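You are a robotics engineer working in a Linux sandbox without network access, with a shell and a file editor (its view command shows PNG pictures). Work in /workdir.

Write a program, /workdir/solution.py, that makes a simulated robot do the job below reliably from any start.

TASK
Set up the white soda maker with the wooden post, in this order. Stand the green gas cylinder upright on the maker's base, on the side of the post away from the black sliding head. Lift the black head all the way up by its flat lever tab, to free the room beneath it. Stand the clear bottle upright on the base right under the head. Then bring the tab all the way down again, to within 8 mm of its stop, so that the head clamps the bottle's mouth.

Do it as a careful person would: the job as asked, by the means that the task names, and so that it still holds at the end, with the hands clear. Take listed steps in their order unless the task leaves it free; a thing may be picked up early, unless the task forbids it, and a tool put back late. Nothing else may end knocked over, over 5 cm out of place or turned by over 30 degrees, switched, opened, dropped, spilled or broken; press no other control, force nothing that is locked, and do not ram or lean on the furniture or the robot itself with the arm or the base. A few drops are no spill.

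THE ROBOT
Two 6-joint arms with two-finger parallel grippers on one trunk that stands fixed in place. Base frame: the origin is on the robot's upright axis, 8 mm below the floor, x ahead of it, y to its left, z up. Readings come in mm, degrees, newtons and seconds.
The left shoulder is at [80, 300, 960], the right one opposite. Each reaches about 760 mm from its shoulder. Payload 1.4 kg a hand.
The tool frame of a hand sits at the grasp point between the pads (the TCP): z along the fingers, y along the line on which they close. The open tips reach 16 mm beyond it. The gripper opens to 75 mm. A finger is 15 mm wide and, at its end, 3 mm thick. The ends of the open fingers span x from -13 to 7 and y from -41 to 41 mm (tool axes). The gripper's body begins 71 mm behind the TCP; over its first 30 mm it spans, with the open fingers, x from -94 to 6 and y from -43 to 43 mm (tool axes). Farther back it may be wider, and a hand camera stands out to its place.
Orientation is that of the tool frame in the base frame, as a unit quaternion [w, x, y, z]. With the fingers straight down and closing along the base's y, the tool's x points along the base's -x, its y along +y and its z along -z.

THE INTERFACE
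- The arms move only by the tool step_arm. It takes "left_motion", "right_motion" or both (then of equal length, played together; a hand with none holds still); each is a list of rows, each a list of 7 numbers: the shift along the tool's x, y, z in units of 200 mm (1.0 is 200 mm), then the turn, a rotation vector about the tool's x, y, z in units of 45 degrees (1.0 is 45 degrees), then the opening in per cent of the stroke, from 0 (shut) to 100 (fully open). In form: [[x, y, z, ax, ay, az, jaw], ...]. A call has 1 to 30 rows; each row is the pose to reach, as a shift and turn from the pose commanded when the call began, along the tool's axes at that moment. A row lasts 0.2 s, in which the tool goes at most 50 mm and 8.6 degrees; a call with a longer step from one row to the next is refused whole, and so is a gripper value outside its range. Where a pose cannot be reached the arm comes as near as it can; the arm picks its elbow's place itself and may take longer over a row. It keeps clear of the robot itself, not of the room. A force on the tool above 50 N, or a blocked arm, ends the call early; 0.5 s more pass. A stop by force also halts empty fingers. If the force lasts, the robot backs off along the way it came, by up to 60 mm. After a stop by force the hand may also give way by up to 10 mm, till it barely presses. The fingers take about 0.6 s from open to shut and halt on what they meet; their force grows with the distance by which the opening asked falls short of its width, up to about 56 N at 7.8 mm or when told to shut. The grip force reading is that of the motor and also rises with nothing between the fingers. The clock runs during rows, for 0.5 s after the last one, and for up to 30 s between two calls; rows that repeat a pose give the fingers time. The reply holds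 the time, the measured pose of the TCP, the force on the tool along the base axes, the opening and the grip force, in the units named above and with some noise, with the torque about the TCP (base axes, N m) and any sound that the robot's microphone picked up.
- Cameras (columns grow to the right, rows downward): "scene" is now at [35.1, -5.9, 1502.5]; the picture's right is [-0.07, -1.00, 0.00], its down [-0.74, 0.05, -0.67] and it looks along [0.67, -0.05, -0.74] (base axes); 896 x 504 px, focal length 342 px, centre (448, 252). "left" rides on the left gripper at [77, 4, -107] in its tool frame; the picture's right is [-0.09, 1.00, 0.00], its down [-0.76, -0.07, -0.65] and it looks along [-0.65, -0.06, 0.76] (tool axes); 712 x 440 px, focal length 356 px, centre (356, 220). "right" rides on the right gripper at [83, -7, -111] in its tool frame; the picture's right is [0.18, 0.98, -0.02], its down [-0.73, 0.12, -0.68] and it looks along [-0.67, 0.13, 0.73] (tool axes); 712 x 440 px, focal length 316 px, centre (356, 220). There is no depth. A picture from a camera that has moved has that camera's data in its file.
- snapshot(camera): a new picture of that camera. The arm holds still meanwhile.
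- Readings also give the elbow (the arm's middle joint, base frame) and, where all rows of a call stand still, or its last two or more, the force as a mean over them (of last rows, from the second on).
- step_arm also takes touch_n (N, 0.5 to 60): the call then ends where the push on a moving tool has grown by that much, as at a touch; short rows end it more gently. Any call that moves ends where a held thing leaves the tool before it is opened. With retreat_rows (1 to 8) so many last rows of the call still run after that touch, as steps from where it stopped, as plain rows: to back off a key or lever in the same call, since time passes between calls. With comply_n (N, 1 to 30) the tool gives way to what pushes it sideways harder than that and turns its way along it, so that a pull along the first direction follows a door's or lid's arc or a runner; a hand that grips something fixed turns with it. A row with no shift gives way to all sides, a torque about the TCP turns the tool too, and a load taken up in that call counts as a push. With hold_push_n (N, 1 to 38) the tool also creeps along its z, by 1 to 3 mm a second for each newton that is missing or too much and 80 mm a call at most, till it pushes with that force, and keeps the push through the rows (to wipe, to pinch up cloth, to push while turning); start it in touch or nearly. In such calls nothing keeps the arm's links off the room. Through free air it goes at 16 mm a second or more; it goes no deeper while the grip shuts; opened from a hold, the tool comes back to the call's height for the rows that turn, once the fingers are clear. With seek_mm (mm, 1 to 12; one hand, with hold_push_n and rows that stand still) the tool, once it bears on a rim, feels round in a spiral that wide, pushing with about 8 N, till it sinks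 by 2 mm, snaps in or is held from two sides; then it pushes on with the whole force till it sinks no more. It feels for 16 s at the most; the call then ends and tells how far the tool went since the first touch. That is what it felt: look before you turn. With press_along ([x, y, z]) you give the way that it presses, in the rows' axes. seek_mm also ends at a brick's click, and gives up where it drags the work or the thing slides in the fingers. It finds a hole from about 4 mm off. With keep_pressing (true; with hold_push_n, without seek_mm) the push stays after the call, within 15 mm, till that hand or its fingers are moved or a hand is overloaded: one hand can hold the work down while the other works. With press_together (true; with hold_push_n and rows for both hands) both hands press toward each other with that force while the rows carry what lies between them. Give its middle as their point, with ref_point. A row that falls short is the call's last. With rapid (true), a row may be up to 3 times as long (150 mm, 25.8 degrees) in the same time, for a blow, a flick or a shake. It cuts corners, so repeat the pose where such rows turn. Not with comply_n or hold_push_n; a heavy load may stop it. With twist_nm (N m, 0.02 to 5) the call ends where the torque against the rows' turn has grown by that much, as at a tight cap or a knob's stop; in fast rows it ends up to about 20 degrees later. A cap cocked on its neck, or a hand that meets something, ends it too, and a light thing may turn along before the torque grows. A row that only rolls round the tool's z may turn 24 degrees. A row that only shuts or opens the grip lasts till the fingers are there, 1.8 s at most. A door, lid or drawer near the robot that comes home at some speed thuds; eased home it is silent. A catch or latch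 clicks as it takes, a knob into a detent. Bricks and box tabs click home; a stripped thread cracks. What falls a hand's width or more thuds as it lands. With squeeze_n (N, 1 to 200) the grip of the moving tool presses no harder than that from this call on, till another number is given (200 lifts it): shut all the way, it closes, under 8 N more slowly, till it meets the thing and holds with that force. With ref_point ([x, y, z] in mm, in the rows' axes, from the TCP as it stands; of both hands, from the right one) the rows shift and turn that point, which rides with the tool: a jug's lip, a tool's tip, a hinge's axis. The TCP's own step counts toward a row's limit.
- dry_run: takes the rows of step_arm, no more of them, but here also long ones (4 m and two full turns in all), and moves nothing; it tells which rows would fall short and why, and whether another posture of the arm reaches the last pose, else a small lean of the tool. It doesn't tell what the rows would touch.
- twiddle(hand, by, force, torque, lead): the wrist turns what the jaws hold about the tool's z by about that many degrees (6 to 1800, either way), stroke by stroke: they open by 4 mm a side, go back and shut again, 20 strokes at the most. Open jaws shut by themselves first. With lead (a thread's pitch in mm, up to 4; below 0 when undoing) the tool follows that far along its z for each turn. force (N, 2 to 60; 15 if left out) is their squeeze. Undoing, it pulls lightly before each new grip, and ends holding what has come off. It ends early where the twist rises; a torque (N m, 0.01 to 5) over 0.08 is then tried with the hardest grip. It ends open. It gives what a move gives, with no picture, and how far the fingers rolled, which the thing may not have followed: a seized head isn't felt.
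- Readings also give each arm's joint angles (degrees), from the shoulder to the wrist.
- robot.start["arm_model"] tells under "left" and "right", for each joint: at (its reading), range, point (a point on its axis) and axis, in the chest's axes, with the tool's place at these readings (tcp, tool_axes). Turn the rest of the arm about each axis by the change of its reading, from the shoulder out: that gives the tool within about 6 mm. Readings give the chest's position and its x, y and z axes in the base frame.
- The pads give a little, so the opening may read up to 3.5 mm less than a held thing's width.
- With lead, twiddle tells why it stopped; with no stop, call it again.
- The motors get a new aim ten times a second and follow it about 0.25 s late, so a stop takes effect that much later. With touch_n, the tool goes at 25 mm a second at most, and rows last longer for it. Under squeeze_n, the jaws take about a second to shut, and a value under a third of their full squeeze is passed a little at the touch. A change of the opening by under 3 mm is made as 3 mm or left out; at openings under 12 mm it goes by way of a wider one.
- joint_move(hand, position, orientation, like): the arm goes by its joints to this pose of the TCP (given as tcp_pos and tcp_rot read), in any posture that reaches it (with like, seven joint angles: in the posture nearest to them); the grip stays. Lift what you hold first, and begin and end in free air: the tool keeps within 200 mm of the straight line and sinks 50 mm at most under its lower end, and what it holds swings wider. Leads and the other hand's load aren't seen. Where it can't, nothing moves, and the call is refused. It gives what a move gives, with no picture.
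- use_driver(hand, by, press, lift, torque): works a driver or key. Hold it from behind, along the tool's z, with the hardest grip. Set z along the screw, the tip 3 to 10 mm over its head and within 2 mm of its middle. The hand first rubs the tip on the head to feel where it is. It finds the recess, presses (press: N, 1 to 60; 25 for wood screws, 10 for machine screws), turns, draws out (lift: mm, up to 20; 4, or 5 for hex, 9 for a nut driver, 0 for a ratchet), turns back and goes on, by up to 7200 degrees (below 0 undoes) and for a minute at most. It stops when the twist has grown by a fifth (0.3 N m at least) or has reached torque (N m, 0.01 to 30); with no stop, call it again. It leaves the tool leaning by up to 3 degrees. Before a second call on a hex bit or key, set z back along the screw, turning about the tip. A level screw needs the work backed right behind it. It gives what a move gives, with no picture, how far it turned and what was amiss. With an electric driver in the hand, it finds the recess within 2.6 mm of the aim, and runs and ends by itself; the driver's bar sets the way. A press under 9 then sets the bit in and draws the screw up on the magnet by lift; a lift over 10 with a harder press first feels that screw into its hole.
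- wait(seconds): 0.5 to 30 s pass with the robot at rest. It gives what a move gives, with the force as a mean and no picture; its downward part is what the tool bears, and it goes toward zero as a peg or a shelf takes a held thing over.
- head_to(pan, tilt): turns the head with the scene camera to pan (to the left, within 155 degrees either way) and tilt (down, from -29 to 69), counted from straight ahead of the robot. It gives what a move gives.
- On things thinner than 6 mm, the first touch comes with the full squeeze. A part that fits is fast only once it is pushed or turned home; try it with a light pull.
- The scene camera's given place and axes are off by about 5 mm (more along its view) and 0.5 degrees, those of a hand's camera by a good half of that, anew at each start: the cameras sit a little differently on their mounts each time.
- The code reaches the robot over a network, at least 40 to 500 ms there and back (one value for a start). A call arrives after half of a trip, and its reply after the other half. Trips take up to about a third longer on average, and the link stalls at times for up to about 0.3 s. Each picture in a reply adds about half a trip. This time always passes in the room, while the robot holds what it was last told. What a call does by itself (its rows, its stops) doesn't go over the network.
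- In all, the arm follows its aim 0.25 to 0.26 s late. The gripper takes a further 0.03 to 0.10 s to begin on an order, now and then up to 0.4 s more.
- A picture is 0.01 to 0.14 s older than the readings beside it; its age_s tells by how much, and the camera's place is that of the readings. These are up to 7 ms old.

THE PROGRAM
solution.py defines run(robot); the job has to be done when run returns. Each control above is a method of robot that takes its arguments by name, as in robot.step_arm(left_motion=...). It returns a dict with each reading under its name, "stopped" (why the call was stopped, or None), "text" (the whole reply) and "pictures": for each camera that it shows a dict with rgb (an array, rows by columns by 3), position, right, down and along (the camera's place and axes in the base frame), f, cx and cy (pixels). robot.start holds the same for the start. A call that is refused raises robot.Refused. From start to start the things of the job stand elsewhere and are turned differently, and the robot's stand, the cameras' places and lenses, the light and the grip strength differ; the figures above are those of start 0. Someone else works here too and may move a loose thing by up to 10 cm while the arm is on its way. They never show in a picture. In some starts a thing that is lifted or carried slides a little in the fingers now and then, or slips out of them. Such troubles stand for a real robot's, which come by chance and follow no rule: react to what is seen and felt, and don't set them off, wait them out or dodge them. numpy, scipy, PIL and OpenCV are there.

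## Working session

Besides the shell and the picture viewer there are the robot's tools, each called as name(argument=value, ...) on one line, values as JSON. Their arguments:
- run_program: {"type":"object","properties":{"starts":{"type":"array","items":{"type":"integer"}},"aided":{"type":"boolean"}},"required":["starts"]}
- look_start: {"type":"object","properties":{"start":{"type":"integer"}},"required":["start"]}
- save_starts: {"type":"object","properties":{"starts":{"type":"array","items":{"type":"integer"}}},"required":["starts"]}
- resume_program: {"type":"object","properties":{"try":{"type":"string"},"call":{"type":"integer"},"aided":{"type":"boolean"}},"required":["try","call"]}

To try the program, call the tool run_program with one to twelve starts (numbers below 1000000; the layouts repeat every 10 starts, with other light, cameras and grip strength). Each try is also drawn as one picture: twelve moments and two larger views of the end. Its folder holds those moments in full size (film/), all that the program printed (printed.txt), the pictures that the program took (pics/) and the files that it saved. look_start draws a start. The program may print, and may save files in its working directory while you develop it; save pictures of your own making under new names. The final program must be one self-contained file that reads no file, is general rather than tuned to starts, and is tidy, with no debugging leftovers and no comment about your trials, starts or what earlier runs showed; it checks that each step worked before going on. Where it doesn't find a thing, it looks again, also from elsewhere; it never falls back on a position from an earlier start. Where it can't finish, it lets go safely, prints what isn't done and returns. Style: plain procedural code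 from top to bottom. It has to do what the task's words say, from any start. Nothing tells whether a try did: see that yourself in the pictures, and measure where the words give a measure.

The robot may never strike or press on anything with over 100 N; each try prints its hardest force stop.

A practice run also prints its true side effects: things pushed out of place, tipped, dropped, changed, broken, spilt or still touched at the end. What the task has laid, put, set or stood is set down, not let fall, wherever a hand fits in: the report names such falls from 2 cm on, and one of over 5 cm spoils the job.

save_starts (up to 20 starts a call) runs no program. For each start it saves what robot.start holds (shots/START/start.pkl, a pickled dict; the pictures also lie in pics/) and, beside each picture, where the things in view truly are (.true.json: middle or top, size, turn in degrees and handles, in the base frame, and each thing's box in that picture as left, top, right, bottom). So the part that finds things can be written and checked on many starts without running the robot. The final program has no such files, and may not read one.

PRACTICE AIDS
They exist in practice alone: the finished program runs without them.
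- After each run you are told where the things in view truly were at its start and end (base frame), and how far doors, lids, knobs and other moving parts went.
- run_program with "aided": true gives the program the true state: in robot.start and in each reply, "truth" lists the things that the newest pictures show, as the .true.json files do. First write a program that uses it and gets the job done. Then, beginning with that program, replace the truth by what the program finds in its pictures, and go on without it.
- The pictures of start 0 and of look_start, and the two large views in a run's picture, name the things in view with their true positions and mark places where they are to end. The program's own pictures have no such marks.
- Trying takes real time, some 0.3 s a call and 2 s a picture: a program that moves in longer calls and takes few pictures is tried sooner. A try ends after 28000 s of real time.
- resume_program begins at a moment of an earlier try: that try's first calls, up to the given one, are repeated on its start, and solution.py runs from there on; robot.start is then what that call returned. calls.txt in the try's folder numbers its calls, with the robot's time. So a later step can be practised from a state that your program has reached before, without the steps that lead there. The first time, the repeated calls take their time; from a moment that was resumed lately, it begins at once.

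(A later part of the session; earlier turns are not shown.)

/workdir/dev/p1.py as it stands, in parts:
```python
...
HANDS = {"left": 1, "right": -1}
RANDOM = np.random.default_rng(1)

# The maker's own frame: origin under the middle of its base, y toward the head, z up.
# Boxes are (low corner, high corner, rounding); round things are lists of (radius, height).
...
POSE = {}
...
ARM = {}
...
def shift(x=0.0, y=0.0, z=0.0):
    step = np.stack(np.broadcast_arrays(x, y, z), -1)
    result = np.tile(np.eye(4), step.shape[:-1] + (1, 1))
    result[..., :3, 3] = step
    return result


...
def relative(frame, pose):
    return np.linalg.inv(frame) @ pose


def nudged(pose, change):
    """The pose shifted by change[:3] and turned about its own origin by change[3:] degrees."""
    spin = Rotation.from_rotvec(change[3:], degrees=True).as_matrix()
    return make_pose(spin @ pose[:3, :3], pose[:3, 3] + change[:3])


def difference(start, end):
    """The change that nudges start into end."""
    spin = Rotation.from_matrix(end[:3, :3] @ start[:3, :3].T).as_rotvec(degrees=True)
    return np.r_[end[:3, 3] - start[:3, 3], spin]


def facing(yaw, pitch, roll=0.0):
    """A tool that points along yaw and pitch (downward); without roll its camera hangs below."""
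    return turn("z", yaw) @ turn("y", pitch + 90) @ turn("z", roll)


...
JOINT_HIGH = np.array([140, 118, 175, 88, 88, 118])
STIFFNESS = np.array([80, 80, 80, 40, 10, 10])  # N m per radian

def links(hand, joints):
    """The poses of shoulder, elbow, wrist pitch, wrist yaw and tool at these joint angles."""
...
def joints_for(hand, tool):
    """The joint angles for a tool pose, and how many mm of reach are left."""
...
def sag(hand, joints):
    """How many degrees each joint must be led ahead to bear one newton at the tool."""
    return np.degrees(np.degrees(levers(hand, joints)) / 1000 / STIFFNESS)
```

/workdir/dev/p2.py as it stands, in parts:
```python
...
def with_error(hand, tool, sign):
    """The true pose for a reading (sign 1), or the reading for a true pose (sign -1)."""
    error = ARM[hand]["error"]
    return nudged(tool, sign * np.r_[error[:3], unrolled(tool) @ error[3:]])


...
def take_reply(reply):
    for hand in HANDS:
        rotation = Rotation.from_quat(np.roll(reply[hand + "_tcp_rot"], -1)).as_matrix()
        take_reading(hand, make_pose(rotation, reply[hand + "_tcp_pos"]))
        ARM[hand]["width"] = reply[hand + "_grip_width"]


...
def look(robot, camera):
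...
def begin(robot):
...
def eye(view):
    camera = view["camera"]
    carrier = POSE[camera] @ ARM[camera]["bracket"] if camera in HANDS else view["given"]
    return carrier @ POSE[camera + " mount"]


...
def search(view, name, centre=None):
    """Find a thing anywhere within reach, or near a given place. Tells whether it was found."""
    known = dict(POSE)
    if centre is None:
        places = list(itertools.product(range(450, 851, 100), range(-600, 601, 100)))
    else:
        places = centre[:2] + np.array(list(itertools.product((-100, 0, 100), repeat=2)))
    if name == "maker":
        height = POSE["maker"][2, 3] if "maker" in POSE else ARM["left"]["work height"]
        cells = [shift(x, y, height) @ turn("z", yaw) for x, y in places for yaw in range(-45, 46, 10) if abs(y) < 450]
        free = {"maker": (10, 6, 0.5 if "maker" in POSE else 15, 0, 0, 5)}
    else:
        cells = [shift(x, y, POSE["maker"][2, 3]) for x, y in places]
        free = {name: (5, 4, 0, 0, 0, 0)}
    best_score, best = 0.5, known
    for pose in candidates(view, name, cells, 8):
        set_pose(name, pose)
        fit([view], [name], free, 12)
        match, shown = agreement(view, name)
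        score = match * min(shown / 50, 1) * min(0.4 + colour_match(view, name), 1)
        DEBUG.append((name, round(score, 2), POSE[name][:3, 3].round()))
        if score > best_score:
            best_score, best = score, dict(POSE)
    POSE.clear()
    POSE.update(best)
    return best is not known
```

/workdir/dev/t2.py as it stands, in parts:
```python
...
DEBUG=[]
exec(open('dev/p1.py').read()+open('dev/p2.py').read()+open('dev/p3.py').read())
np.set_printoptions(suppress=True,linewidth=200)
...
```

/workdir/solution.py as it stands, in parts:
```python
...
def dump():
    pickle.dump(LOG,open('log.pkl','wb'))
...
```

View /workdir/runs/005_start0/film.png

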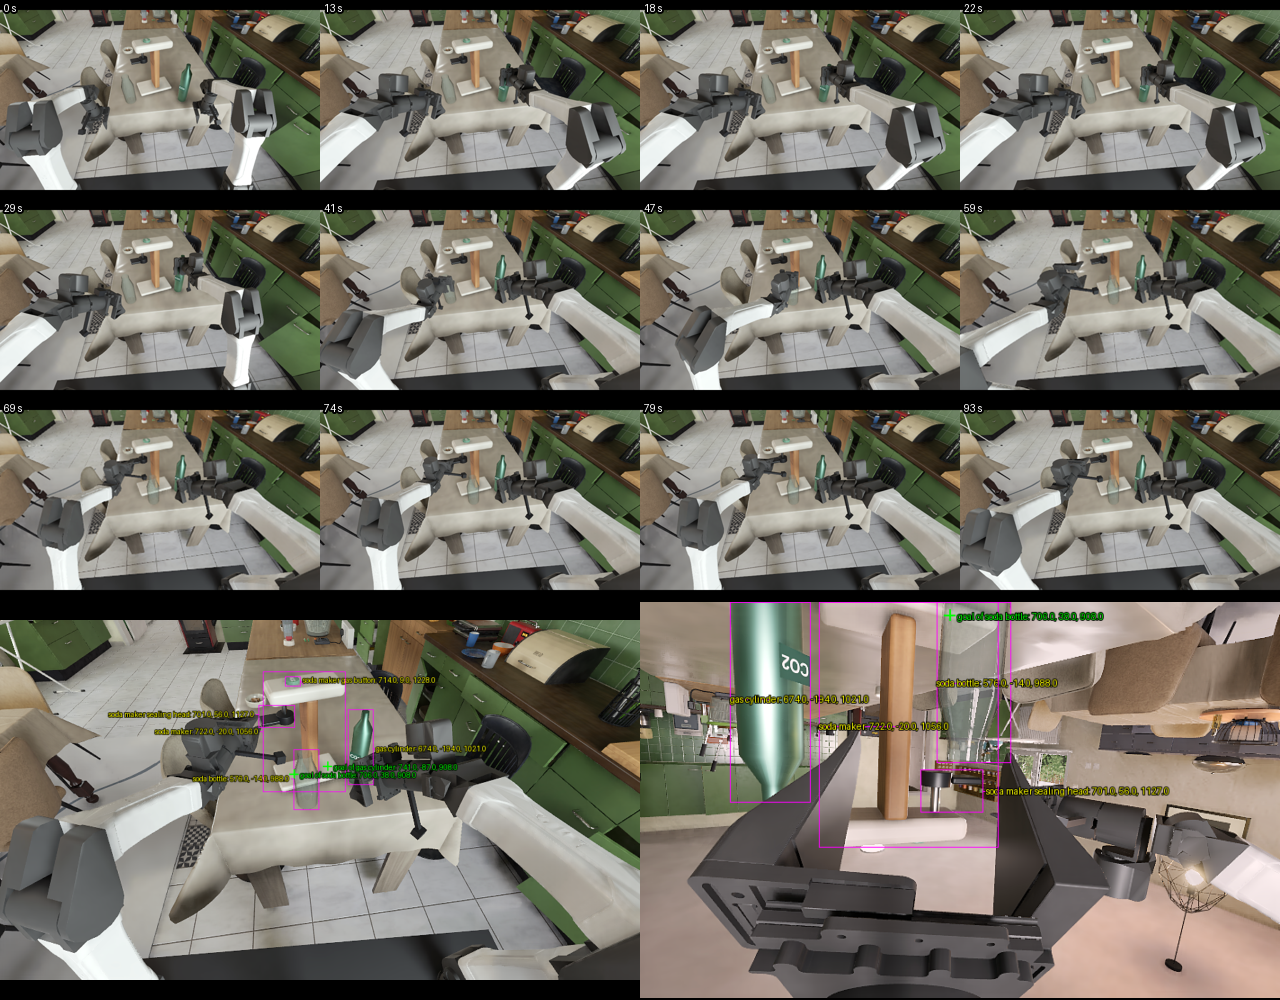

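View /workdir/start0/pics/000_scene.png

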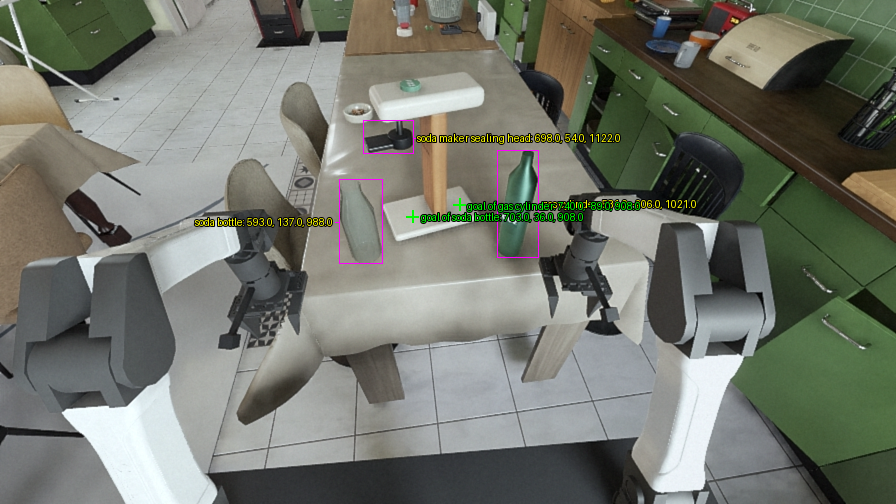

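```bash
cd /workdir && cat dev/an1.py; export OMP_NUM_THREADS=1 OPENBLAS_NUM_THREADS=1; python3 dev/an1.py | cut -c1-200; python3 - <<'E'
import pickle
L=pickle.load(open('runs/005_start0/log.pkl','rb'))
print(L[12][1]['text']); print(L[12][1].keys())
for t in L[0][1]['truth']: print(t)
E
```

```text
exec(open('dev/p1.py').read())
import pickle,re
L=[r for t,r in pickle.load(open('runs/005_start0/log.pkl','rb')) if t not in('start','snap')]
P=[l for l in open('runs/005_start0/printed.txt') if ' err ' in l]
last={}
np.set_printoptions(suppress=True,linewidth=200)
for r,l in zip(L,P):
    a=[np.array(x.replace(',',' ').split(),float) for x in re.findall(r'\[([^\]]*)\]',l)]
    h=min(HANDS,key=lambda h:np.linalg.norm(a[0]-r[h+'_tcp_pos'])); q=r[h+'_tcp_rot']
    T=make_pose(Rotation.from_quat(q[1:]+q[:1]).as_matrix(),r[h+'_tcp_pos']); C=nudged(T,-np.r_[a[1],a[2]])
    qm=joints_for(h,T)[0]; qc=joints_for(h,C)[0]
    print(l[:5],h[0],'lag',(qc-qm).round(2),'dq',(qm-last.get(h,qm)).round(0).astype(int),'sag',sag(h,qm)[1:4].round(2),round(a[3][2],1)); last[h]=qm
print(qm,r[h+'_joint angles'],abs(links(h,qm)[-1]-T).max())
mv p  l lag [ 0.36 -0.47  0.41 -0.15  0.02  0.36] dq [0 0 0 0 0 0] sag [-0.16 -0.14  0.06] 0.7
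jm p  l lag [ 0.02 -0.11  0.05 -0.3  -0.11  0.22] dq [ 20 -39   6 -25  22   7] sag [-0.2  -0.3  -0.25] 2.8
mv p  r lag [-0.36 -0.45  0.14 -0.28 -0.26 -0.46] dq [0 0 0 0 0 0] sag [-0.16 -0.14  0.07] 0.5
jm p  r lag [-0.39 -0.07  0.27 -0.03 -0.68 -0.23] dq [-19 -39   6 -25 -21  -8] sag [-0.2  -0.3  -0.25] -0.2
jm p  l lag [-0.23  0.44 -0.68  0.96 -0.52 -0.03] dq [-44  14 -11   0  -4   0] sag [-0.24 -0.3  -0.23] -2.8
mv p  r lag [-0.04  0.7  -1.03 -0.31 -0.08 -0.44] dq [ 36  25   7 -56  22   9] sag [-0.31 -0.34 -0.33] -1.2
mv p  r lag [ 0.02  0.61 -0.65  0.42 -0.13 -0.46] dq [  0  16 -16  -1   0   0] sag [-0.37 -0.34 -0.33] -0.6
shut  r lag [ 0.01  0.46 -0.11 -0.01  0.3  -0.72] dq [ 0  0 -1  0  0  0] sag [-0.37 -0.34 -0.33] -0.4
lift  r lag [ 0.09 -1.17 -1.59 -1.78  0.5  -0.65] dq [ 0  0 -5 10  0  0] sag [-0.37 -0.34 -0.32] -5.4
dz38  r lag [-0.09 -1.36 -1.51 -2.38  0.14 -0.75] dq [ 0  0 -1  1  0  0] sag [-0.37 -0.34 -0.32] -5.9
dz41  r lag [-0.02 -1.45 -1.7  -2.51  0.31 -0.69] dq [0 0 0 1 0 0] sag [-0.37 -0.34 -0.32] -6.0
dz38  r lag [ 0.01 -1.35 -1.15 -3.16  0.34 -0.68] dq [0 0 0 0 0 0] sag [-0.37 -0.34 -0.32] -4.5
dz35  r lag [ 0.01 -1.25 -0.57 -3.84  0.34 -0.68] dq [0 0 0 0 0 0] sag [-0.37 -0.34 -0.32] -2.4
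dz32  r lag [-0.08 -1.13 -0.15 -4.28  0.24 -0.68] dq [0 0 0 0 0 0] sag [-0.37 -0.34 -0.32] -0.9
fwd p r lag [-0.02 -0.08 -1.7  -3.35  0.32 -0.79] dq [  0  20 -27   6   0   0] sag [-0.43 -0.34 -0.32] -4.0
down  r lag [-0.    0.8   0.67 -1.92  0.31 -0.86] dq [ 0  0  4 -9  0  0] sag [-0.44 -0.34 -0.33] 3.0
open  r lag [ 0.01  0.83  0.56 -1.15  0.21 -0.75] dq [ 0  0  0 -1  0  0] sag [-0.44 -0.34 -0.33] 1.9
mv p  r lag [-0.23 -0.82  0.19  1.    0.11 -0.33] dq [  0 -42  50  -8   0   0] sag [-0.3  -0.34 -0.33] 0.7
mv p  r lag [ 0.27  0.67 -1.37  1.11 -0.33 -0.49] dq [  5   2 -27  49 -16  -5] sag [-0.27 -0.31 -0.26] -1.8
mv p  l lag [ 0.33 -0.19  0.2  -0.48 -0.02 -0.3 ] dq [ 15 -13  23 -36  -6 -10] sag [-0.25 -0.34 -0.32] 1.9
mv p  l lag [-0.06  0.57 -0.73 -0.21 -0.05  0.23] dq [-16  30   1 -44 -17  -1] sag [-0.32 -0.33 -0.34] -0.3
mv p  l lag [ 0.33  0.46 -0.55  0.43  0.54  0.08] dq [  1  16 -19   2   0   0] sag [-0.38 -0.33 -0.35] -0.2
shut  l lag [0.16 0.56 0.2  2.11 0.26 0.08] dq [ 0  0 -1 -2  0  0] sag [-0.38 -0.33 -0.35] 0.4
lift  l lag [ 0.15 -0.63 -0.14 -0.28  0.35  0.03] dq [ 0 -2 -4 10  0  0] sag [-0.38 -0.34 -0.34] -3.4
side  l lag [-0.13  0.06 -0.31 -1.12 -0.12  0.46] dq [-19  10 -15   5 -19   0] sag [-0.41 -0.33 -0.32] -0.6
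down  l lag [-0.08  1.33  1.66  0.17  0.11 -0.05] dq [ 0  2  3 -9  0  1] sag [-0.41 -0.33 -0.33] 4.7
open  l lag [-0.06  1.01  0.56  0.42  0.14 -0.14] dq [0 0 1 0 0 0] sag [-0.41 -0.33 -0.33] 2.2
mv p  l lag [ 0.09 -0.98  0.41 -0.07  0.19  0.14] dq [ -6 -14  22  -5  -6   0] sag [-0.35 -0.31 -0.31] 0.6
mv p  l lag [ 0.73 -0.52 -0.54  0.79  1.12 -0.27] dq [ 29 -36   2  34  29   0] sag [-0.28 -0.35 -0.35] -3.0
mv p  l lag [-0.22  0.36 -0.5  -0.44 -0.32 -0.21] dq [ -4  23  -7 -16  -8 -90] sag [-0.35 -0.35 -0.35] -0.6
mv p  l lag [ 0.06  0.57 -0.61 -0.62  0.15 -0.21] dq [  1  20 -11  -8   1   0] sag [-0.4  -0.34 -0.35] 0.0
mv p  l lag [ 0.19  0.59 -0.46  0.43  0.38 -0.37] dq [  1  15 -22   6   1   0] sag [-0.45 -0.35 -0.35] -1.4
shut  l lag [ 0.1   0.62 -0.47  0.48  0.2   0.02] dq [0 0 0 0 0 0] sag [-0.45 -0.35 -0.35] -1.2
dz10  l lag [ 0.13  0.14 -1.27  1.    0.34  0.43] dq [ 0  0 -1  2  0  0] sag [-0.45 -0.35 -0.35] -1.0
dz20  l lag [ 0.12 -0.37 -1.48  0.58  0.33  0.46] dq [ 0  0 -1  3  0  0] sag [-0.46 -0.35 -0.35] -3.1
dz30  l lag [ 0.01 -0.65 -1.24 -1.34  0.21  0.51] dq [ 0  0 -2  4  0  0] sag [-0.46 -0.35 -0.35] -3.7
dz40  l lag [-0.03 -0.96 -1.74 -1.72  0.06  0.33] dq [ 0  0 -1  3  0  0] sag [-0.46 -0.35 -0.35] -4.4
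dz46  l lag [-0.01 -1.05 -1.87 -2.47  0.19  0.1 ] dq [ 0  0 -1  2  0  0] sag [-0.46 -0.35 -0.35] -5.4
dz52  l lag [-0.   -1.21 -2.08 -2.45  0.3  -0.1 ] dq [ 0  0 -1  1  0  0] sag [-0.46 -0.35 -0.35] -7.7
open  l lag [-0.04 -1.2  -0.87 -2.81  0.16  0.06] dq [ 0  0 -1  0  0  0] sag [-0.46 -0.35 -0.35] -3.2
mv p  l lag [-0.19 -0.45  0.72 -0.41 -0.29 -0.16] dq [ -1 -16  22 -10   0   0] sag [-0.41 -0.35 -0.35] 2.2
[-16.92618046  17.00258444  97.90075598 -26.2451795   -6.80455945 -87.99736289] [16.9, 17.0, 0.0, 97.9, -26.2, 96.8, 88.0] 2.842170943040401e-14
time_s: 14.3
left_tcp_pos: [380.2, 150.0, 1080.5]
left_tcp_rot: [0.439, 0.304, 0.83, -0.161]
left_wrist_force: [-2.3, 0.7, -2.2]
left_mean force: [-2.27, 0.79, -2.55]
left_moment: [-0.04, -0.12, -0.02]
left_grip_width: 75.0
left_gripper_force: 0.0
left_joint angles: [18.2, -18.0, 0.0, 111.9, 32.4, 72.0, -12.8]
left_elbow: [1.1, 319.0, 1210.8]
right_tcp_pos: [584.6, -207.4, 1074.1]
right_tcp_rot: [0.661, -0.094, 0.743, 0.036]
right_wrist_force: [-2.6, -0.8, -0.4]
right_mean force: [-3.36, -0.6, -0.39]
right_moment: [0.18, -0.01, 0.07]
right_grip_width: 56.5
right_gripper_force: 55.4
right_joint angles: [10.3, 8.3, 0.0, 112.5, -23.8, 89.9, -4.1]
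right_elbow: [116.9, -290.0, 1220.9]
right joints allow a turn about the tool's z of: [120.0, -110.0]
chest position: [0.1, 0.0, 960.1]
chest axes: [[1.0, 0.0, 0.0], [0.0, 1.0, 0.0], [0.0, 0.0, 1.0]]
head pan, tilt: [-4.2, 47.8]
dict_keys(['stopped', 'text', 'time_s', 'left_tcp_pos', 'left_tcp_rot', 'left_wrist_force', 'left_mean force', 'left_moment', 'left_grip_width', 'left_gripper_force', 'left_joint angles', 'left_elbow', 'right_tcp_pos', 'right_tcp_rot', 'right_wrist_force', 'right_mean force', 'right_moment', 'right_grip_width', 'right_gripper_force', 'right_joint angles', 'right_elbow', "right joints allow a turn about the tool's z of", 'chest position', 'chest axes', 'head pan, tilt', 'truth', 'pictures'])
{'name': 'gas cylinder', 'centre': [581.0, -206.0, 1021.0], 'size': [58.0, 58.0, 265.0], 'yaw': 48.0, 'tilt': 0, 'foot_top_z': [888.0, 1153.0]}
{'name': 'soda maker gas cylinder bay', 'top': [740.0, -89.0, 908.0], 'size': [72.0, 72.0], 'yaw': -163.0}
{'name': 'soda maker sealing head', 'centre': [698.0, 54.0, 1122.0], 'handles': [[685.0, 95.0, 1122.0]], 'moves': 'slides', 'axis': [0.0, 0.0, -1.0], 'now': 44.0, 'shut_open': [0.0, 44.0]}
{'name': 'soda bottle', 'centre': [593.0, 137.0, 988.0], 'size': [74.0, 71.0, 200.0], 'yaw': 102.0, 'tilt': 0, 'foot_top_z': [888.0, 1088.0]}
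{'name': 'soda maker bottle stand', 'top': [703.0, 36.0, 908.0], 'size': [90.0, 90.0], 'yaw': -163.0}
```

```bash
cd /workdir && sed -i 's/STIFFNESS = np.array(\[80, 80, 80, 40, 10, 10\])/STIFFNESS = np.array([80, 80, 80, 10, 10, 10])/' dev/p1.py && python3 - <<'E'
s=open('dev/p2.py').read()
s=s.replace('''        DEBUG.append((name, round(score, 2), POSE[name][:3, 3].round()))\n''','')
s=s.replace('''ARM["left"]["work height"]''','''WORK_HEIGHT''')
open('dev/p2.py','w').write(s)
s=open('dev/p1.py').read()
s=s.replace('''RANDOM = np.random.default_rng(1)\n''','''RANDOM = np.random.default_rng(1)\nWORK_HEIGHT = 885  # about where a table top is; the pictures tell its true height\n''')
open('dev/p1.py','w').write(s)
E
cat > dev/p4.py <<'E'
# ---------------------------------------------------------------- moving the soft arms

FRICTION = np.array([0.15, 0.5, 0.45, 0.35, 0.2, 0.2])  # degrees by which each joint trails its motor


def between(start, end, step, degrees):
    change = difference(start, end)
    count = int(max(np.linalg.norm(change[:3]) / step, np.linalg.norm(change[3:]) / degrees)) + 1
    return [nudged(start, change * (k + 1) / count) for k in range(count)]


def swing(robot, hand, reading):
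    """Go by the joints to a pose as the motors read it, and drop all corrections."""
    turned = np.roll(Rotation.from_matrix(reading[:3, :3]).as_quat(), 1)
    take_reply(robot.joint_move(hand=hand, position=reading[:3, 3].tolist(), orientation=turned.tolist()))
    ARM[hand].update(goal=reading, command=reading, load=0.0, trim=np.zeros(6), drag=np.zeros(6))


def send(robot, hand, commands):
    arm = ARM[hand]
    poses = [pose for pair in zip([arm["command"]] + commands, commands) for pose in between(*pair, 48, 8.3)]
    for first in range(0, len(poses), 30):
        batch = poses[first:first + 30]
        steps = [difference(np.eye(4), relative(arm["command"], pose)) / np.repeat((200, 45), 3) for pose in batch]
        reply = robot.step_arm(**{hand + "_motion": [step.tolist() + [arm["opening"] / 0.75] for step in steps]})
        take_reply(reply)
        arm["command"] = batch[-1]
        if reply["stopped"]:
            swing(robot, hand, arm["reading"])
            raise RuntimeError(f"the {hand} arm was stopped ({reply['stopped']})")


def move(robot, hand, targets, speed=150.0, load=None):
    """Take the true tool through the targets in straight lines, while the force that it bears goes over to load."""
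    arm = ARM[hand]
    goals = [arm["goal"]] + [with_error(hand, target, -1) for target in targets]
    path = [pose for pair in zip(goals, goals[1:]) for pose in between(*pair, speed / 5, speed / 20)]
    load = arm["load"] if load is None else load
    path += goals[-1:] * (int(abs(load - arm["load"]) / 0.5) + 1 - len(path))
    commands, before = [], joints_for(hand, goals[0])[0]
    for goal, borne in zip(path, np.linspace(arm["load"], load, len(path) + 1)[1:]):
        joints = joints_for(hand, goal)[0]
        arm["drag"] = np.clip(arm["drag"] + 4 * (joints - before), -FRICTION, FRICTION)
        commands.append(links(hand, joints + borne * sag(hand, joints) + arm["trim"] + arm["drag"])[-1])
        before = joints
    arm.update(goal=goals[-1], load=load)
    send(robot, hand, commands)


def settle(robot, hand, tolerance=1.5):
    """Lead each joint on till the tool rests at its goal."""
    arm = ARM[hand]
    for _ in range(6):
        miss = difference(arm["reading"], arm["goal"])
        if np.linalg.norm(miss[:3]) < tolerance and np.linalg.norm(miss[3:]) < tolerance / 2:
            break
        short = joints_for(hand, arm["goal"])[0] - arm["joints"]
        arm["trim"] = arm["trim"] + short * np.where(short * arm["drag"] > 0, 1.0, 0.5)
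        arm["drag"] = np.clip(arm["drag"] + 4 * short, -FRICTION, FRICTION)
        move(robot, hand, [])


def grip(robot, hand, opening):
    ARM[hand]["opening"] = opening
    send(robot, hand, [ARM[hand]["command"]] * 3)


E
cat > dev/wrap.py <<'E'


# ================= dev wrapper
import pickle, traceback, time
np.set_printoptions(suppress=True, linewidth=220, precision=1)
LOG = []; TRUTH = {}
class Spy:
    def __init__(s, robot):
        s.r = robot; s.start = robot.start; s.Refused = robot.Refused; s.n = 0; s.note(robot.start)
        LOG.append(('start', {}, robot.start))
    def note(s, r):
        for t in r.get('truth') or []: TRUTH[t['name']] = t
        if 'time_s' in r: s.last = r
    def __getattr__(s, name):
        def call(**kw):
            r = getattr(s.r, name)(**kw); s.n += 1; s.note(r); LOG.append((name, kw, r)); return r
        return call
def state(robot, hand, tag):
    a = ARM[hand]; r = robot.last
    print(robot.n, tag, 'miss', difference(a['goal'], a['reading']), 'lag', np.array2string(joints_for(hand, a['command'])[0] - a['joints'], precision=2), 'load %.1f' % a['load'], 'F', r[hand + '_wrist_force'], 'w', a['width'])
_run = run
def run(robot):
    spy = Spy(robot)
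    try:
        _run(spy)
    except Exception:
        print(traceback.format_exc())
    finally:
        pickle.dump(LOG, open('log.pkl', 'wb'))
E
cat > dev/e4.py <<'E'
def tr(robot,n,cams=('scene',)):
    for c in cams[::-1]: look(robot,c)
    t=TRUTH[n]; print('    T',n,t['centre'],t.get('tilt'),t.get('foot_top_z'),t.get('now'),TRUTH.get('soda maker',{}).get('centre'))
def run(robot):
    begin(robot)
    for h,s in HANDS.items():
        move(robot,h,[shift(-127,0,35)@POSE[h]])
        swing(robot,h,shift(330,s*380,1080)@facing(0,30))
    for h,n,yaw,pitch,roll,z in (('right','gas cylinder',10,7.4,-4.8,183),('left','soda bottle',-15,-9,1.7,196)):
        t=TRUTH[n]; G=shift(*t['centre'][:2],t['foot_top_z'][0]+z)@facing(yaw,pitch,roll); G=shift(0,-3,0)@G
        move(robot,h,[G@shift(z=-80)]); state(robot,h,'pre'); settle(robot,h); state(robot,h,'settled'); tr(robot,n,('scene',h))
        move(robot,h,[G],60); state(robot,h,'in'); settle(robot,h); state(robot,h,'settled'); tr(robot,n,('scene',h))
        grip(robot,h,0); state(robot,h,'shut'); z0=POSE[h][2,3]
        for k in range(20):
            move(robot,h,[shift(z=15)@G],60,load=ARM[h]['load']+.8); state(robot,h,'lift'); tr(robot,n)
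            if POSE[h][2,3]>z0+8: break
        settle(robot,h); state(robot,h,'settled'); tr(robot,n,('scene',h))
        s=HANDS[h]
        for d in ((0,0,30),(-60,0,30),(-60,s*60,30),(80,s*60,30),(80,s*60,25),(80,s*60,28),(0,s*60,10)):
            move(robot,h,[shift(*d)@G],60); state(robot,h,str(d)); settle(robot,h); state(robot,h,'settled'); tr(robot,n,('scene',h)); print('   sag',np.array2string(sag(h,ARM[h]['joints']),precision=2),'trim',np.array2string(ARM[h]['trim'],precision=2))
        move(robot,h,[shift(0,s*60,0)@G],30); state(robot,h,'down'); tr(robot,n)
        ARM[h]['trim']*=0
        move(robot,h,[],load=0); state(robot,h,'unload'); tr(robot,n)
        grip(robot,h,75); state(robot,h,'open'); tr(robot,n)
        move(robot,h,[shift(-100,s*60,0)@G,shift(400,s*330,1100)@facing(0,10)])
    swing(robot,h,ARM[h]['reading']); state(robot,h,'resync')
E
cat dev/p1.py <(printf '\n') dev/p2.py <(printf '\n\n') dev/p3.py dev/p4.py dev/e4.py dev/wrap.py > solution.py
```

```text
(no output)
```

run_program(starts=[0], aided=true)

```text
start 0: the program ran to its end; ended at 101 s after 136 calls; force stops 0; side effects: none; picture: runs/006_start0/film.png
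truly, at the start (base frame, mm): gas cylinder middle [581.0, -206.0, 1021.0], turned 48.0 degrees; soda maker gas cylinder bay top [740.0, -89.0, 908.0], turned -163.0 degrees; soda maker sealing head middle [698.0, 54.0, 1122.0], slid to 44.0 (shut 0.0, open 44.0); soda bottle middle [593.0, 137.0, 988.0], turned 102.0 degrees; soda maker bottle stand top [703.0, 36.0, 908.0], turned -163.0 degrees
truly, at the end (base frame, mm): gas cylinder middle [589.0, -270.0, 1021.0], turned 49.0 degrees; soda maker gas cylinder bay top [740.0, -89.0, 908.0], turned -163.0 degrees; soda maker sealing head middle [698.0, 54.0, 1122.0], slid to 44.0 (shut 0.0, open 44.0); soda bottle middle [593.0, 200.0, 988.0], turned 103.0 degrees; soda maker bottle stand top [703.0, 36.0, 908.0], turned -163.0 degrees; soda maker middle [720.0, -22.0, 1056.0], turned -163.0 degrees
truly, parts that move: soda maker sealing head slides from 0 (shut) to 44 (open) mm: 44 at the start, 44 to 44 on the way, 44 at the end; soda maker gas button slides from 0 (shut) to 6 (open) mm: -0 at the start, -0 to -0 on the way, -0 at the end
8  0.19 -0.01]
114 (80, 60, 30) miss [-1.5 -0.6  3.4  0.  -0.4 -0.1] lag [ 0.33  0.44 -0.98 -0.76  0.39 -0.28] load 0.8 F [-7.8, 0.5, -2.4] w 40.3
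115 settled miss [-0.2  0.  -0.8 -0.2  0.1 -0.1] lag [ 0.27  0.42 -1.12 -0.65  0.22 -0.08] load 0.8 F [-4.5, 0.0, -2.2] w 40.3
    T soda bottle [671.0, 194.0, 1016.0] 1 [915.0, 1117.0] None [720.0, -22.0, 1056.0]
   sag [ 0.   -0.43 -0.35 -1.39 -0.02  0.01] trim [ 0.18  0.28 -0.26  0.    0.21 -0.09]
118 (80, 60, 25) miss [ 0.3 -0.5  0.9 -0.2  0.2 -0.2] lag [ 0.32  0.44  0.24 -1.9   0.26 -0.08] load 0.8 F [-0.6, -0.8, 1.1] w 40.3
118 settled miss [ 0.3 -0.5  0.9 -0.2  0.2 -0.2] lag [ 0.32  0.44  0.24 -1.9   0.26 -0.08] load 0.8 F [-0.6, -0.8, 1.1] w 40.3
    T soda bottle [672.0, 194.0, 1012.0] 1 [912.0, 1113.0] None [720.0, -22.0, 1056.0]
   sag [ 0.   -0.43 -0.35 -1.39 -0.02  0.01] trim [ 0.18  0.28 -0.26  0.    0.21 -0.09]
121 (80, 60, 28) miss [ 0.3 -0.4 -3.6  0.   0.9 -0.2] lag [ 0.29 -0.5  -0.81 -1.68  0.16 -0.15] load 0.8 F [-4.2, 0.0, -3.5] w 40.3
122 settled miss [ 0.5  0.2 -0.9 -0.1  0.2  0.1] lag [ 0.16 -0.79 -0.1  -2.03  0.01  0.28] load 0.8 F [4.5, -0.6, -1.0] w 40.3
    T soda bottle [672.0, 194.0, 1013.0] 1 [912.0, 1114.0] None [720.0, -22.0, 1056.0]
   sag [ 0.   -0.43 -0.35 -1.39 -0.02  0.01] trim [ 0.16  0.17 -0.17 -0.46  0.09 -0.02]
125 (0, 60, 10) miss [ 1.8  0.9 -0.7 -0.1  0.2  0.1] lag [-0.13 -0.97  0.4  -2.1  -0.13  0.3 ] load 0.8 F [7.5, 0.3, -0.6] w 40.3
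126 settled miss [ 0.2  0.7 -0.2 -0.1  0.1  0.1] lag [-0.2  -0.98  0.41 -2.15 -0.07  0.41] load 0.8 F [4.1, 0.3, -1.1] w 40.3
    T soda bottle [592.0, 198.0, 996.0] 1 [896.0, 1097.0] None [720.0, -22.0, 1056.0]
   sag [ 0.   -0.37 -0.33 -1.4  -0.01  0.01] trim [ 0.02 -0.17  0.22 -0.64  0.08  0.1 ]
129 down miss [-1.6  0.1  4.5  0.1 -0.8  0.1] lag [-0.03  0.53  0.15 -1.63  0.05  0.03] load 0.8 F [-0.5, 0.8, 1.5] w 40.3
    T soda bottle [592.0, 198.0, 992.0] 2 [891.0, 1093.0] None [720.0, -22.0, 1056.0]
131 unload miss [-1.1  0.   0.8  0.1 -0.4  0. ] lag [-0.1   0.65  0.1   0.18 -0.15  0.03] load 0.0 F [-1.3, -0.1, 1.5] w 40.3
    T soda bottle [592.0, 198.0, 989.0] 1 [888.0, 1090.0] None [720.0, -22.0, 1056.0]
133 open miss [-1.1  0.   0.8  0.1 -0.4  0. ] lag [-0.1   0.65  0.1   0.18 -0.15  0.03] load 0.0 F [0.6, 1.0, 0.2] w 75.0
    T soda bottle [593.0, 200.0, 988.0] 0 [888.0, 1088.0] None [720.0, -22.0, 1056.0]
136 resync miss [ 0.  -0.2  0.  -0.1  0.  -0.1] lag [-0.03 -0.01  0.   -0.   -0.12  0.07] load 0.0 F [1.0, 0.2, 0.7] w 75.0
```

```bash
cd /workdir && head -85 runs/006_start0/printed.txt | sed 's/None \[720.0, -22.0, 1056.0\]//' | cut -c1-170
```

```text
5 pre miss [-2.2  0.3 -3.5  0.2  0.5  0.2] lag [ 0.21  0.75 -0.99 -0.55  0.53 -0.45] load 0.0 F [-4.9, -1.2, -0.1] w 75.0
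7 settled miss [ 1.1 -0.5  0.8 -0.2 -0.2 -0.1] lag [-0.17 -0.65  0.28  0.4  -0.21  0.25] load 0.0 F [4.1, 0.9, 0.1] w 75.0
    T gas cylinder [581.0, -206.0, 1021.0] 0 [888.0, 1153.0] 
10 in miss [ 0.7 -1.7  1.9 -0.  -0.2 -0.5] lag [-0.13  0.57 -0.66 -0.38 -0.49  0.02] load 0.0 F [-7.6, -1.1, -1.9] w 75.0
14 settled miss [ 0.5 -1.2  0.6 -0.3  0.1 -0.2] lag [-0.16 -0.01  0.56 -0.87 -0.03 -0.11] load 0.0 F [1.8, 0.8, 1.2] w 75.0
    T gas cylinder [581.0, -206.0, 1021.0] 0 [888.0, 1153.0] 
17 shut miss [ 0.4  1.1  1.4  0.8 -0.3  0.4] lag [-0.09 -0.01  0.24 -0.    0.77 -0.98] load 0.0 F [1.0, 0.7, -0.6] w 57.0
18 lift miss [ -1.    0.  -12.7   0.4   1.9  -0. ] lag [-0.12 -1.4  -1.42 -1.56  0.35 -1.07] load 0.8 F [0.9, 0.6, -2.5] w 57.0
    T gas cylinder [579.0, -209.0, 1021.0] 0 [888.0, 1153.0] 
20 lift miss [ -1.    0.3 -12.2   0.4   1.9   0.2] lag [-0.1  -1.67 -1.59 -2.75  0.54 -1.07] load 1.6 F [-1.7, 0.3, -7.2] w 57.0
    T gas cylinder [579.0, -209.0, 1021.0] 0 [888.0, 1153.0] 
22 lift miss [ -0.9   0.2 -11.8   0.3   2.    0.1] lag [-0.12 -1.96 -1.68 -4.09  0.43 -1.02] load 2.4 F [1.5, 0.0, -6.4] w 57.0
    T gas cylinder [579.0, -209.0, 1021.0] 0 [888.0, 1153.0] 
24 lift miss [ -0.8   0.1 -11.5   0.3   1.9   0.1] lag [-0.11 -2.25 -1.98 -5.06  0.44 -1.03] load 3.2 F [-0.5, -0.1, -7.9] w 57.0
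    T gas cylinder [579.0, -209.0, 1021.0] 0 [888.0, 1153.0] 
26 lift miss [ -0.7  -0.3 -10.8   0.3   1.9   0.1] lag [-0.05 -2.5  -2.12 -6.28  0.51 -1.03] load 4.0 F [1.0, 0.9, -7.9] w 57.0
    T gas cylinder [579.0, -209.0, 1021.0] 0 [888.0, 1153.0] 
28 lift miss [ -0.7  -0.4 -10.4   0.3   1.8   0.1] lag [-0.03 -2.76 -2.5  -7.12  0.53 -1.03] load 4.8 F [-0.3, 0.9, -8.1] w 57.0
    T gas cylinder [579.0, -209.0, 1021.0] 0 [888.0, 1153.0] 
30 lift miss [ -0.4  -0.2 -10.2   0.3   1.8  -0.1] lag [-0.12 -3.11 -2.66 -8.24  0.28 -1.08] load 5.6 F [-1.1, 0.3, -8.8] w 57.0
    T gas cylinder [579.0, -209.0, 1021.0] 0 [888.0, 1153.0] 
32 lift miss [-0.4 -0.1 -9.6  0.2  1.6  0.1] lag [-0.09 -3.36 -2.98 -9.16  0.47 -0.9 ] load 6.4 F [3.6, 1.4, -7.7] w 57.0
    T gas cylinder [579.0, -209.0, 1021.0] 1 [888.0, 1154.0] 
34 lift miss [-0.3 -0.3 -9.3  0.1  1.6  0. ] lag [ -0.11  -3.65  -3.18 -10.3    0.37  -0.84] load 7.2 F [-0.6, 0.0, -10.3] w 57.0
    T gas cylinder [579.0, -209.0, 1021.0] 1 [888.0, 1154.0] 
36 lift miss [-0.1 -0.7 -8.8 -0.1  1.6  0. ] lag [ -0.07  -3.94  -3.32 -11.51   0.4   -0.69] load 8.0 F [-1.3, 0.6, -12.1] w 56.8
    T gas cylinder [579.0, -210.0, 1021.0] 1 [888.0, 1154.0] 
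38 lift miss [ 0.1 -0.9 -7.6 -0.4  1.2  0.1] lag [ -0.08  -4.18  -3.66 -12.27   0.38  -0.36] load 8.8 F [0.6, 1.6, -10.9] w 56.8
    T gas cylinder [580.0, -210.0, 1022.0] 1 [888.0, 1155.0] 
40 lift miss [ 1.8 -0.6 -1.3 -0.1  0.   0.1] lag [ -0.05  -4.41  -3.68 -12.42   0.46  -0.42] load 9.6 F [-1.3, 0.1, -11.8] w 56.8
    T gas cylinder [582.0, -210.0, 1028.0] 2 [894.0, 1161.0] 
45 settled miss [ 0.1  0.   1.3 -0.2 -0.2 -0.3] lag [  0.07  -4.17  -2.4  -11.57   0.01  -0.2 ] load 9.6 F [6.0, 0.6, -6.7] w 56.8
    T gas cylinder [582.0, -212.0, 1031.0] 2 [897.0, 1164.0] 
48 (0, 0, 30) miss [-1.1 -0.2 -1.8 -0.3  0.1 -0.4] lag [  0.02  -4.34  -3.74 -11.64  -0.13  -0.17] load 9.6 F [2.8, 0.2, -12.1] w 56.8
49 settled miss [-0.1  0.3  0.7 -0.   0.   0. ] lag [ -0.21  -3.84  -3.59 -11.85  -0.24   0.15] load 9.6 F [-5.6, -2.2, -11.2] w 56.8
    T gas cylinder [581.0, -210.0, 1045.0] 2 [912.0, 1179.0] 
   sag [ 0.   -0.36 -0.34 -1.33  0.   -0.02] trim [-0.02 -0.41  0.01  0.8  -0.06  0.14]
52 (-60, 0, 30) miss [ 0.3  0.1  4.   0.2 -0.4  0.4] lag [  0.32  -3.85  -2.41 -11.83   0.77   0.08] load 9.6 F [8.2, 1.7, -6.8] w 56.8
53 settled miss [-0.6 -0.4  0.4  0.2 -0.1  0. ] lag [  0.41  -3.12  -2.61 -12.26   0.9   -0.22] load 9.6 F [4.1, 0.7, -6.4] w 56.8
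    T gas cylinder [521.0, -212.0, 1045.0] 2 [912.0, 1179.0] 
   sag [ 0.   -0.32 -0.34 -1.33  0.01 -0.02] trim [ 0.17 -0.33  0.44  0.7   0.5   0.11]
56 (-60, -60, 30) miss [-1.3 -0.7  2.7 -0.1 -0.5 -0.7] lag [ -0.23  -3.34  -2.68 -11.41  -0.79  -0.31] load 9.6 F [9.4, 2.0, -6.9] w 56.8
58 settled miss [-0.6  0.5 -0.4  0.1 -0.1 -0.1] lag [ -0.18  -2.07  -4.03 -10.93  -0.43   0.09] load 9.6 F [-3.6, -0.1, -9.7] w 56.8
    T gas cylinder [520.0, -268.0, 1045.0] 2 [912.0, 1179.0] 
   sag [ 0.   -0.32 -0.34 -1.33 -0.01 -0.02] trim [-0.06  0.33  0.05  1.09 -0.33  0.18]
61 (80, -60, 30) miss [-1.   0.3  3.5  0.2 -0.3  0.2] lag [ -0.16  -2.82  -3.67 -11.36  -0.42  -0.18] load 9.6 F [2.2, 0.6, -7.1] w 56.8
63 settled miss [ 0.1 -0.2 -0.4  0.2  0.1  0.2] lag [ -0.22  -3.16  -3.67 -11.4   -0.4   -0.01] load 9.6 F [-6.1, 1.7, -10.8] w 56.8
    T gas cylinder [661.0, -269.0, 1044.0] 2 [911.0, 1178.0] 
   sag [ 0.   -0.42 -0.34 -1.32 -0.02 -0.02] trim [-0.18  0.65 -0.01  1.1  -0.34  0.1 ]
66 (80, -60, 25) miss [ 0.8  1.   2.3  0.2 -0.3  0.2] lag [ -0.37  -2.94  -2.5  -11.95  -0.51  -0.05] load 9.6 F [7.0, 0.7, -3.9] w 56.8
72 settled miss [ 0.6  0.9  1.4  0.2 -0.1  0. ] lag [  0.02  -4.19  -2.81 -11.93  -0.51  -0.04] load 9.6 F [7.6, 1.7, -7.1] w 56.8
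    T gas cylinder [662.0, -270.0, 1040.0] 2 [906.0, 1174.0] 
   sag [ 0.   -0.42 -0.34 -1.33 -0.02 -0.02] trim [-0.05  0.39 -0.12  1.16 -0.11  0.12]
75 (80, -60, 28) miss [-0.3  0.7 -3.9  0.1  0.5 -0. ] lag [  0.02  -4.25  -4.11 -11.34  -0.53   0.  ] load 9.6 F [-1.7, -0.2, -12.8] w 56.8
77 settled miss [ 0.8  0.4  1.  -0.3 -0.2 -0.2] lag [ -0.02  -4.45  -2.94 -11.33  -0.38  -0.18] load 9.6 F [0.0, -0.2, -12.5] w 56.8
    T gas cylinder [662.0, -271.0, 1043.0] 2 [909.0, 1176.0] 
   sag [ 0.   -0.42 -0.35 -1.33 -0.01 -0.02] trim [-0.01  0.15 -0.24  1.15 -0.05  0.  ]
80 (0, -60, 10) miss [ 0.2 -1.  -1.6 -0.3  0.5 -0.2] lag [  0.14  -3.92  -2.79 -12.58  -0.25  -0.01] load 9.6 F [8.8, 0.7, -6.8] w 56.8
81 settled miss [ 0.9  0.7  0.9 -0.1 -0.1  0.4] lag [  0.17  -4.08  -2.5  -12.61  -0.16   0.34] load 9.6 F [5.8, 0.3, -8.1] w 56.8
    T gas cylinder [582.0, -270.0, 1025.0] 2 [892.0, 1159.0] 
   sag [ 0.   -0.36 -0.34 -1.33 -0.02 -0.02] trim [-0.01  0.02  0.02  0.49 -0.17  0.14]
84 down miss [ 0.3  1.1  7.5  0.1 -1.   0.2] lag [  0.09  -2.52  -2.43 -12.3   -0.35   0.09] load 9.6 F [1.0, -0.1, -5.3] w 56.8
    T gas cylinder [582.0, -270.0, 1023.0] 3 [889.0, 1157.0] 
86 unload miss [ 0.   0.6  1.5  0.2 -0.5  0. ] lag [ 0.1   0.59  0.17  0.4  -0.19  0.01] load 0.0 F [-1.8, -0.5, 1.2] w 56.8
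    T gas cylinder [582.0, -270.0, 1022.0] 3 [887.0, 1156.0] 
88 open miss [ 0.   0.8  1.5  0.2 -0.5  0. ] lag [ 0.07  0.59  0.17  0.4  -0.22  0.01] load 0.0 F [-1.8, 0.5, -0.1] w 74.8
    T gas cylinder [589.0, -270.0, 1021.0] 0 [888.0, 1153.0] 
91 pre miss [0.3 0.8 1.  0.2 0.4 0.2] lag [-0.2   0.88 -0.1  -1.47 -0.06  0.13] load 0.0 F [-3.7, 1.5, 1.5] w 75.0
91 settled miss [0.3 0.8 1.  0.2 0.4 0.2] lag [-0.2   0.88 -0.1  -1.47 -0.06  0.13] load 0.0 F [-3.7, 1.5, 1.5] w 75.0
    T soda bottle [593.0, 137.0, 988.0] 0 [888.0, 1088.0] 
94 in miss [-0.5 -0.2  1.  -0.  -0.3 -0.1] lag [ 0.15  0.58 -0.58  0.66  0.06 -0.22] load 0.0 F [-5.6, 1.0, -0.2] w 75.0
94 settled miss [-0.5 -0.2  1.  -0.  -0.3 -0.1] lag [ 0.15  0.58 -0.58  0.66  0.06 -0.22] load 0.0 F [-5.6, 1.0, -0.2] w 75.0
    T soda bottle [593.0, 137.0, 988.0] 0 [888.0, 1088.0] 
97 shut miss [-0.2 -0.1  1.4 -0.1 -0.3 -0.1] lag [ 0.14  0.53 -0.52  0.75  0.13 -0.16] load 0.0 F [-4.3, 0.8, -0.7] w 40.3
98 lift miss [ 0.7 -0.7 -5.3  0.1  0.9 -0.1] lag [ 0.15 -1.16 -0.67 -1.32  0.11  0.  ] load 0.8 F [0.4, 0.4, -3.8] w 40.3
    T soda bottle [591.0, 135.0, 996.0] 2 [894.0, 1097.0] 
101 settled miss [-0.3 -0.5  1.2 -0.1 -0.1 -0.1] lag [ 0.11 -0.4  -0.54 -1.31  0.07 -0.16] load 0.8 F [-1.0, 0.9, -2.1] w 40.3
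    T soda bottle [592.0, 135.0, 1003.0] 1 [902.0, 1104.0] 
104 (0, 0, 30) miss [-1.  -0.4  0.1 -0.3 -0.1 -0.2] lag [ 0.05 -0.95 -1.01 -0.72 -0.14  0.02] load 0.8 F [0.1, 0.0, -4.7] w 40.3
104 settled miss [-1.  -0.4  0.1 -0.3 -0.1 -0.2] lag [ 0.05 -0.95 -1.01 -0.72 -0.14  0.02] load 0.8 F [0.1, 0.0, -4.7] w 40.3
    T soda bottle [591.0, 135.0, 1016.0] 1 [915.0, 1117.0] 
   sag [ 0.   -0.38 -0.34 -1.4   0.01  0.01] trim [-0.01 -0.28  0.01 -0.23 -0.02 -0.04]
107 (-60, 0, 30) miss [-0.2  0.4  0.6 -0.3 -0.1 -0.2] lag [-0.34 -0.95  0.1  -1.57 -0.57  0.44] load 0.8 F [5.2, -1.3, -0.2] w 40.3
107 settled miss [-0.2  0.4  0.6 -0.3 -0.1 -0.2] lag [-0.34 -0.95  0.1  -1.57 -0.57  0.44] load 0.8 F [5.2, -1.3, -0.2] w 40.3
    T soda bottle [532.0, 137.0, 1017.0] 1 [916.0, 1118.0] 
```

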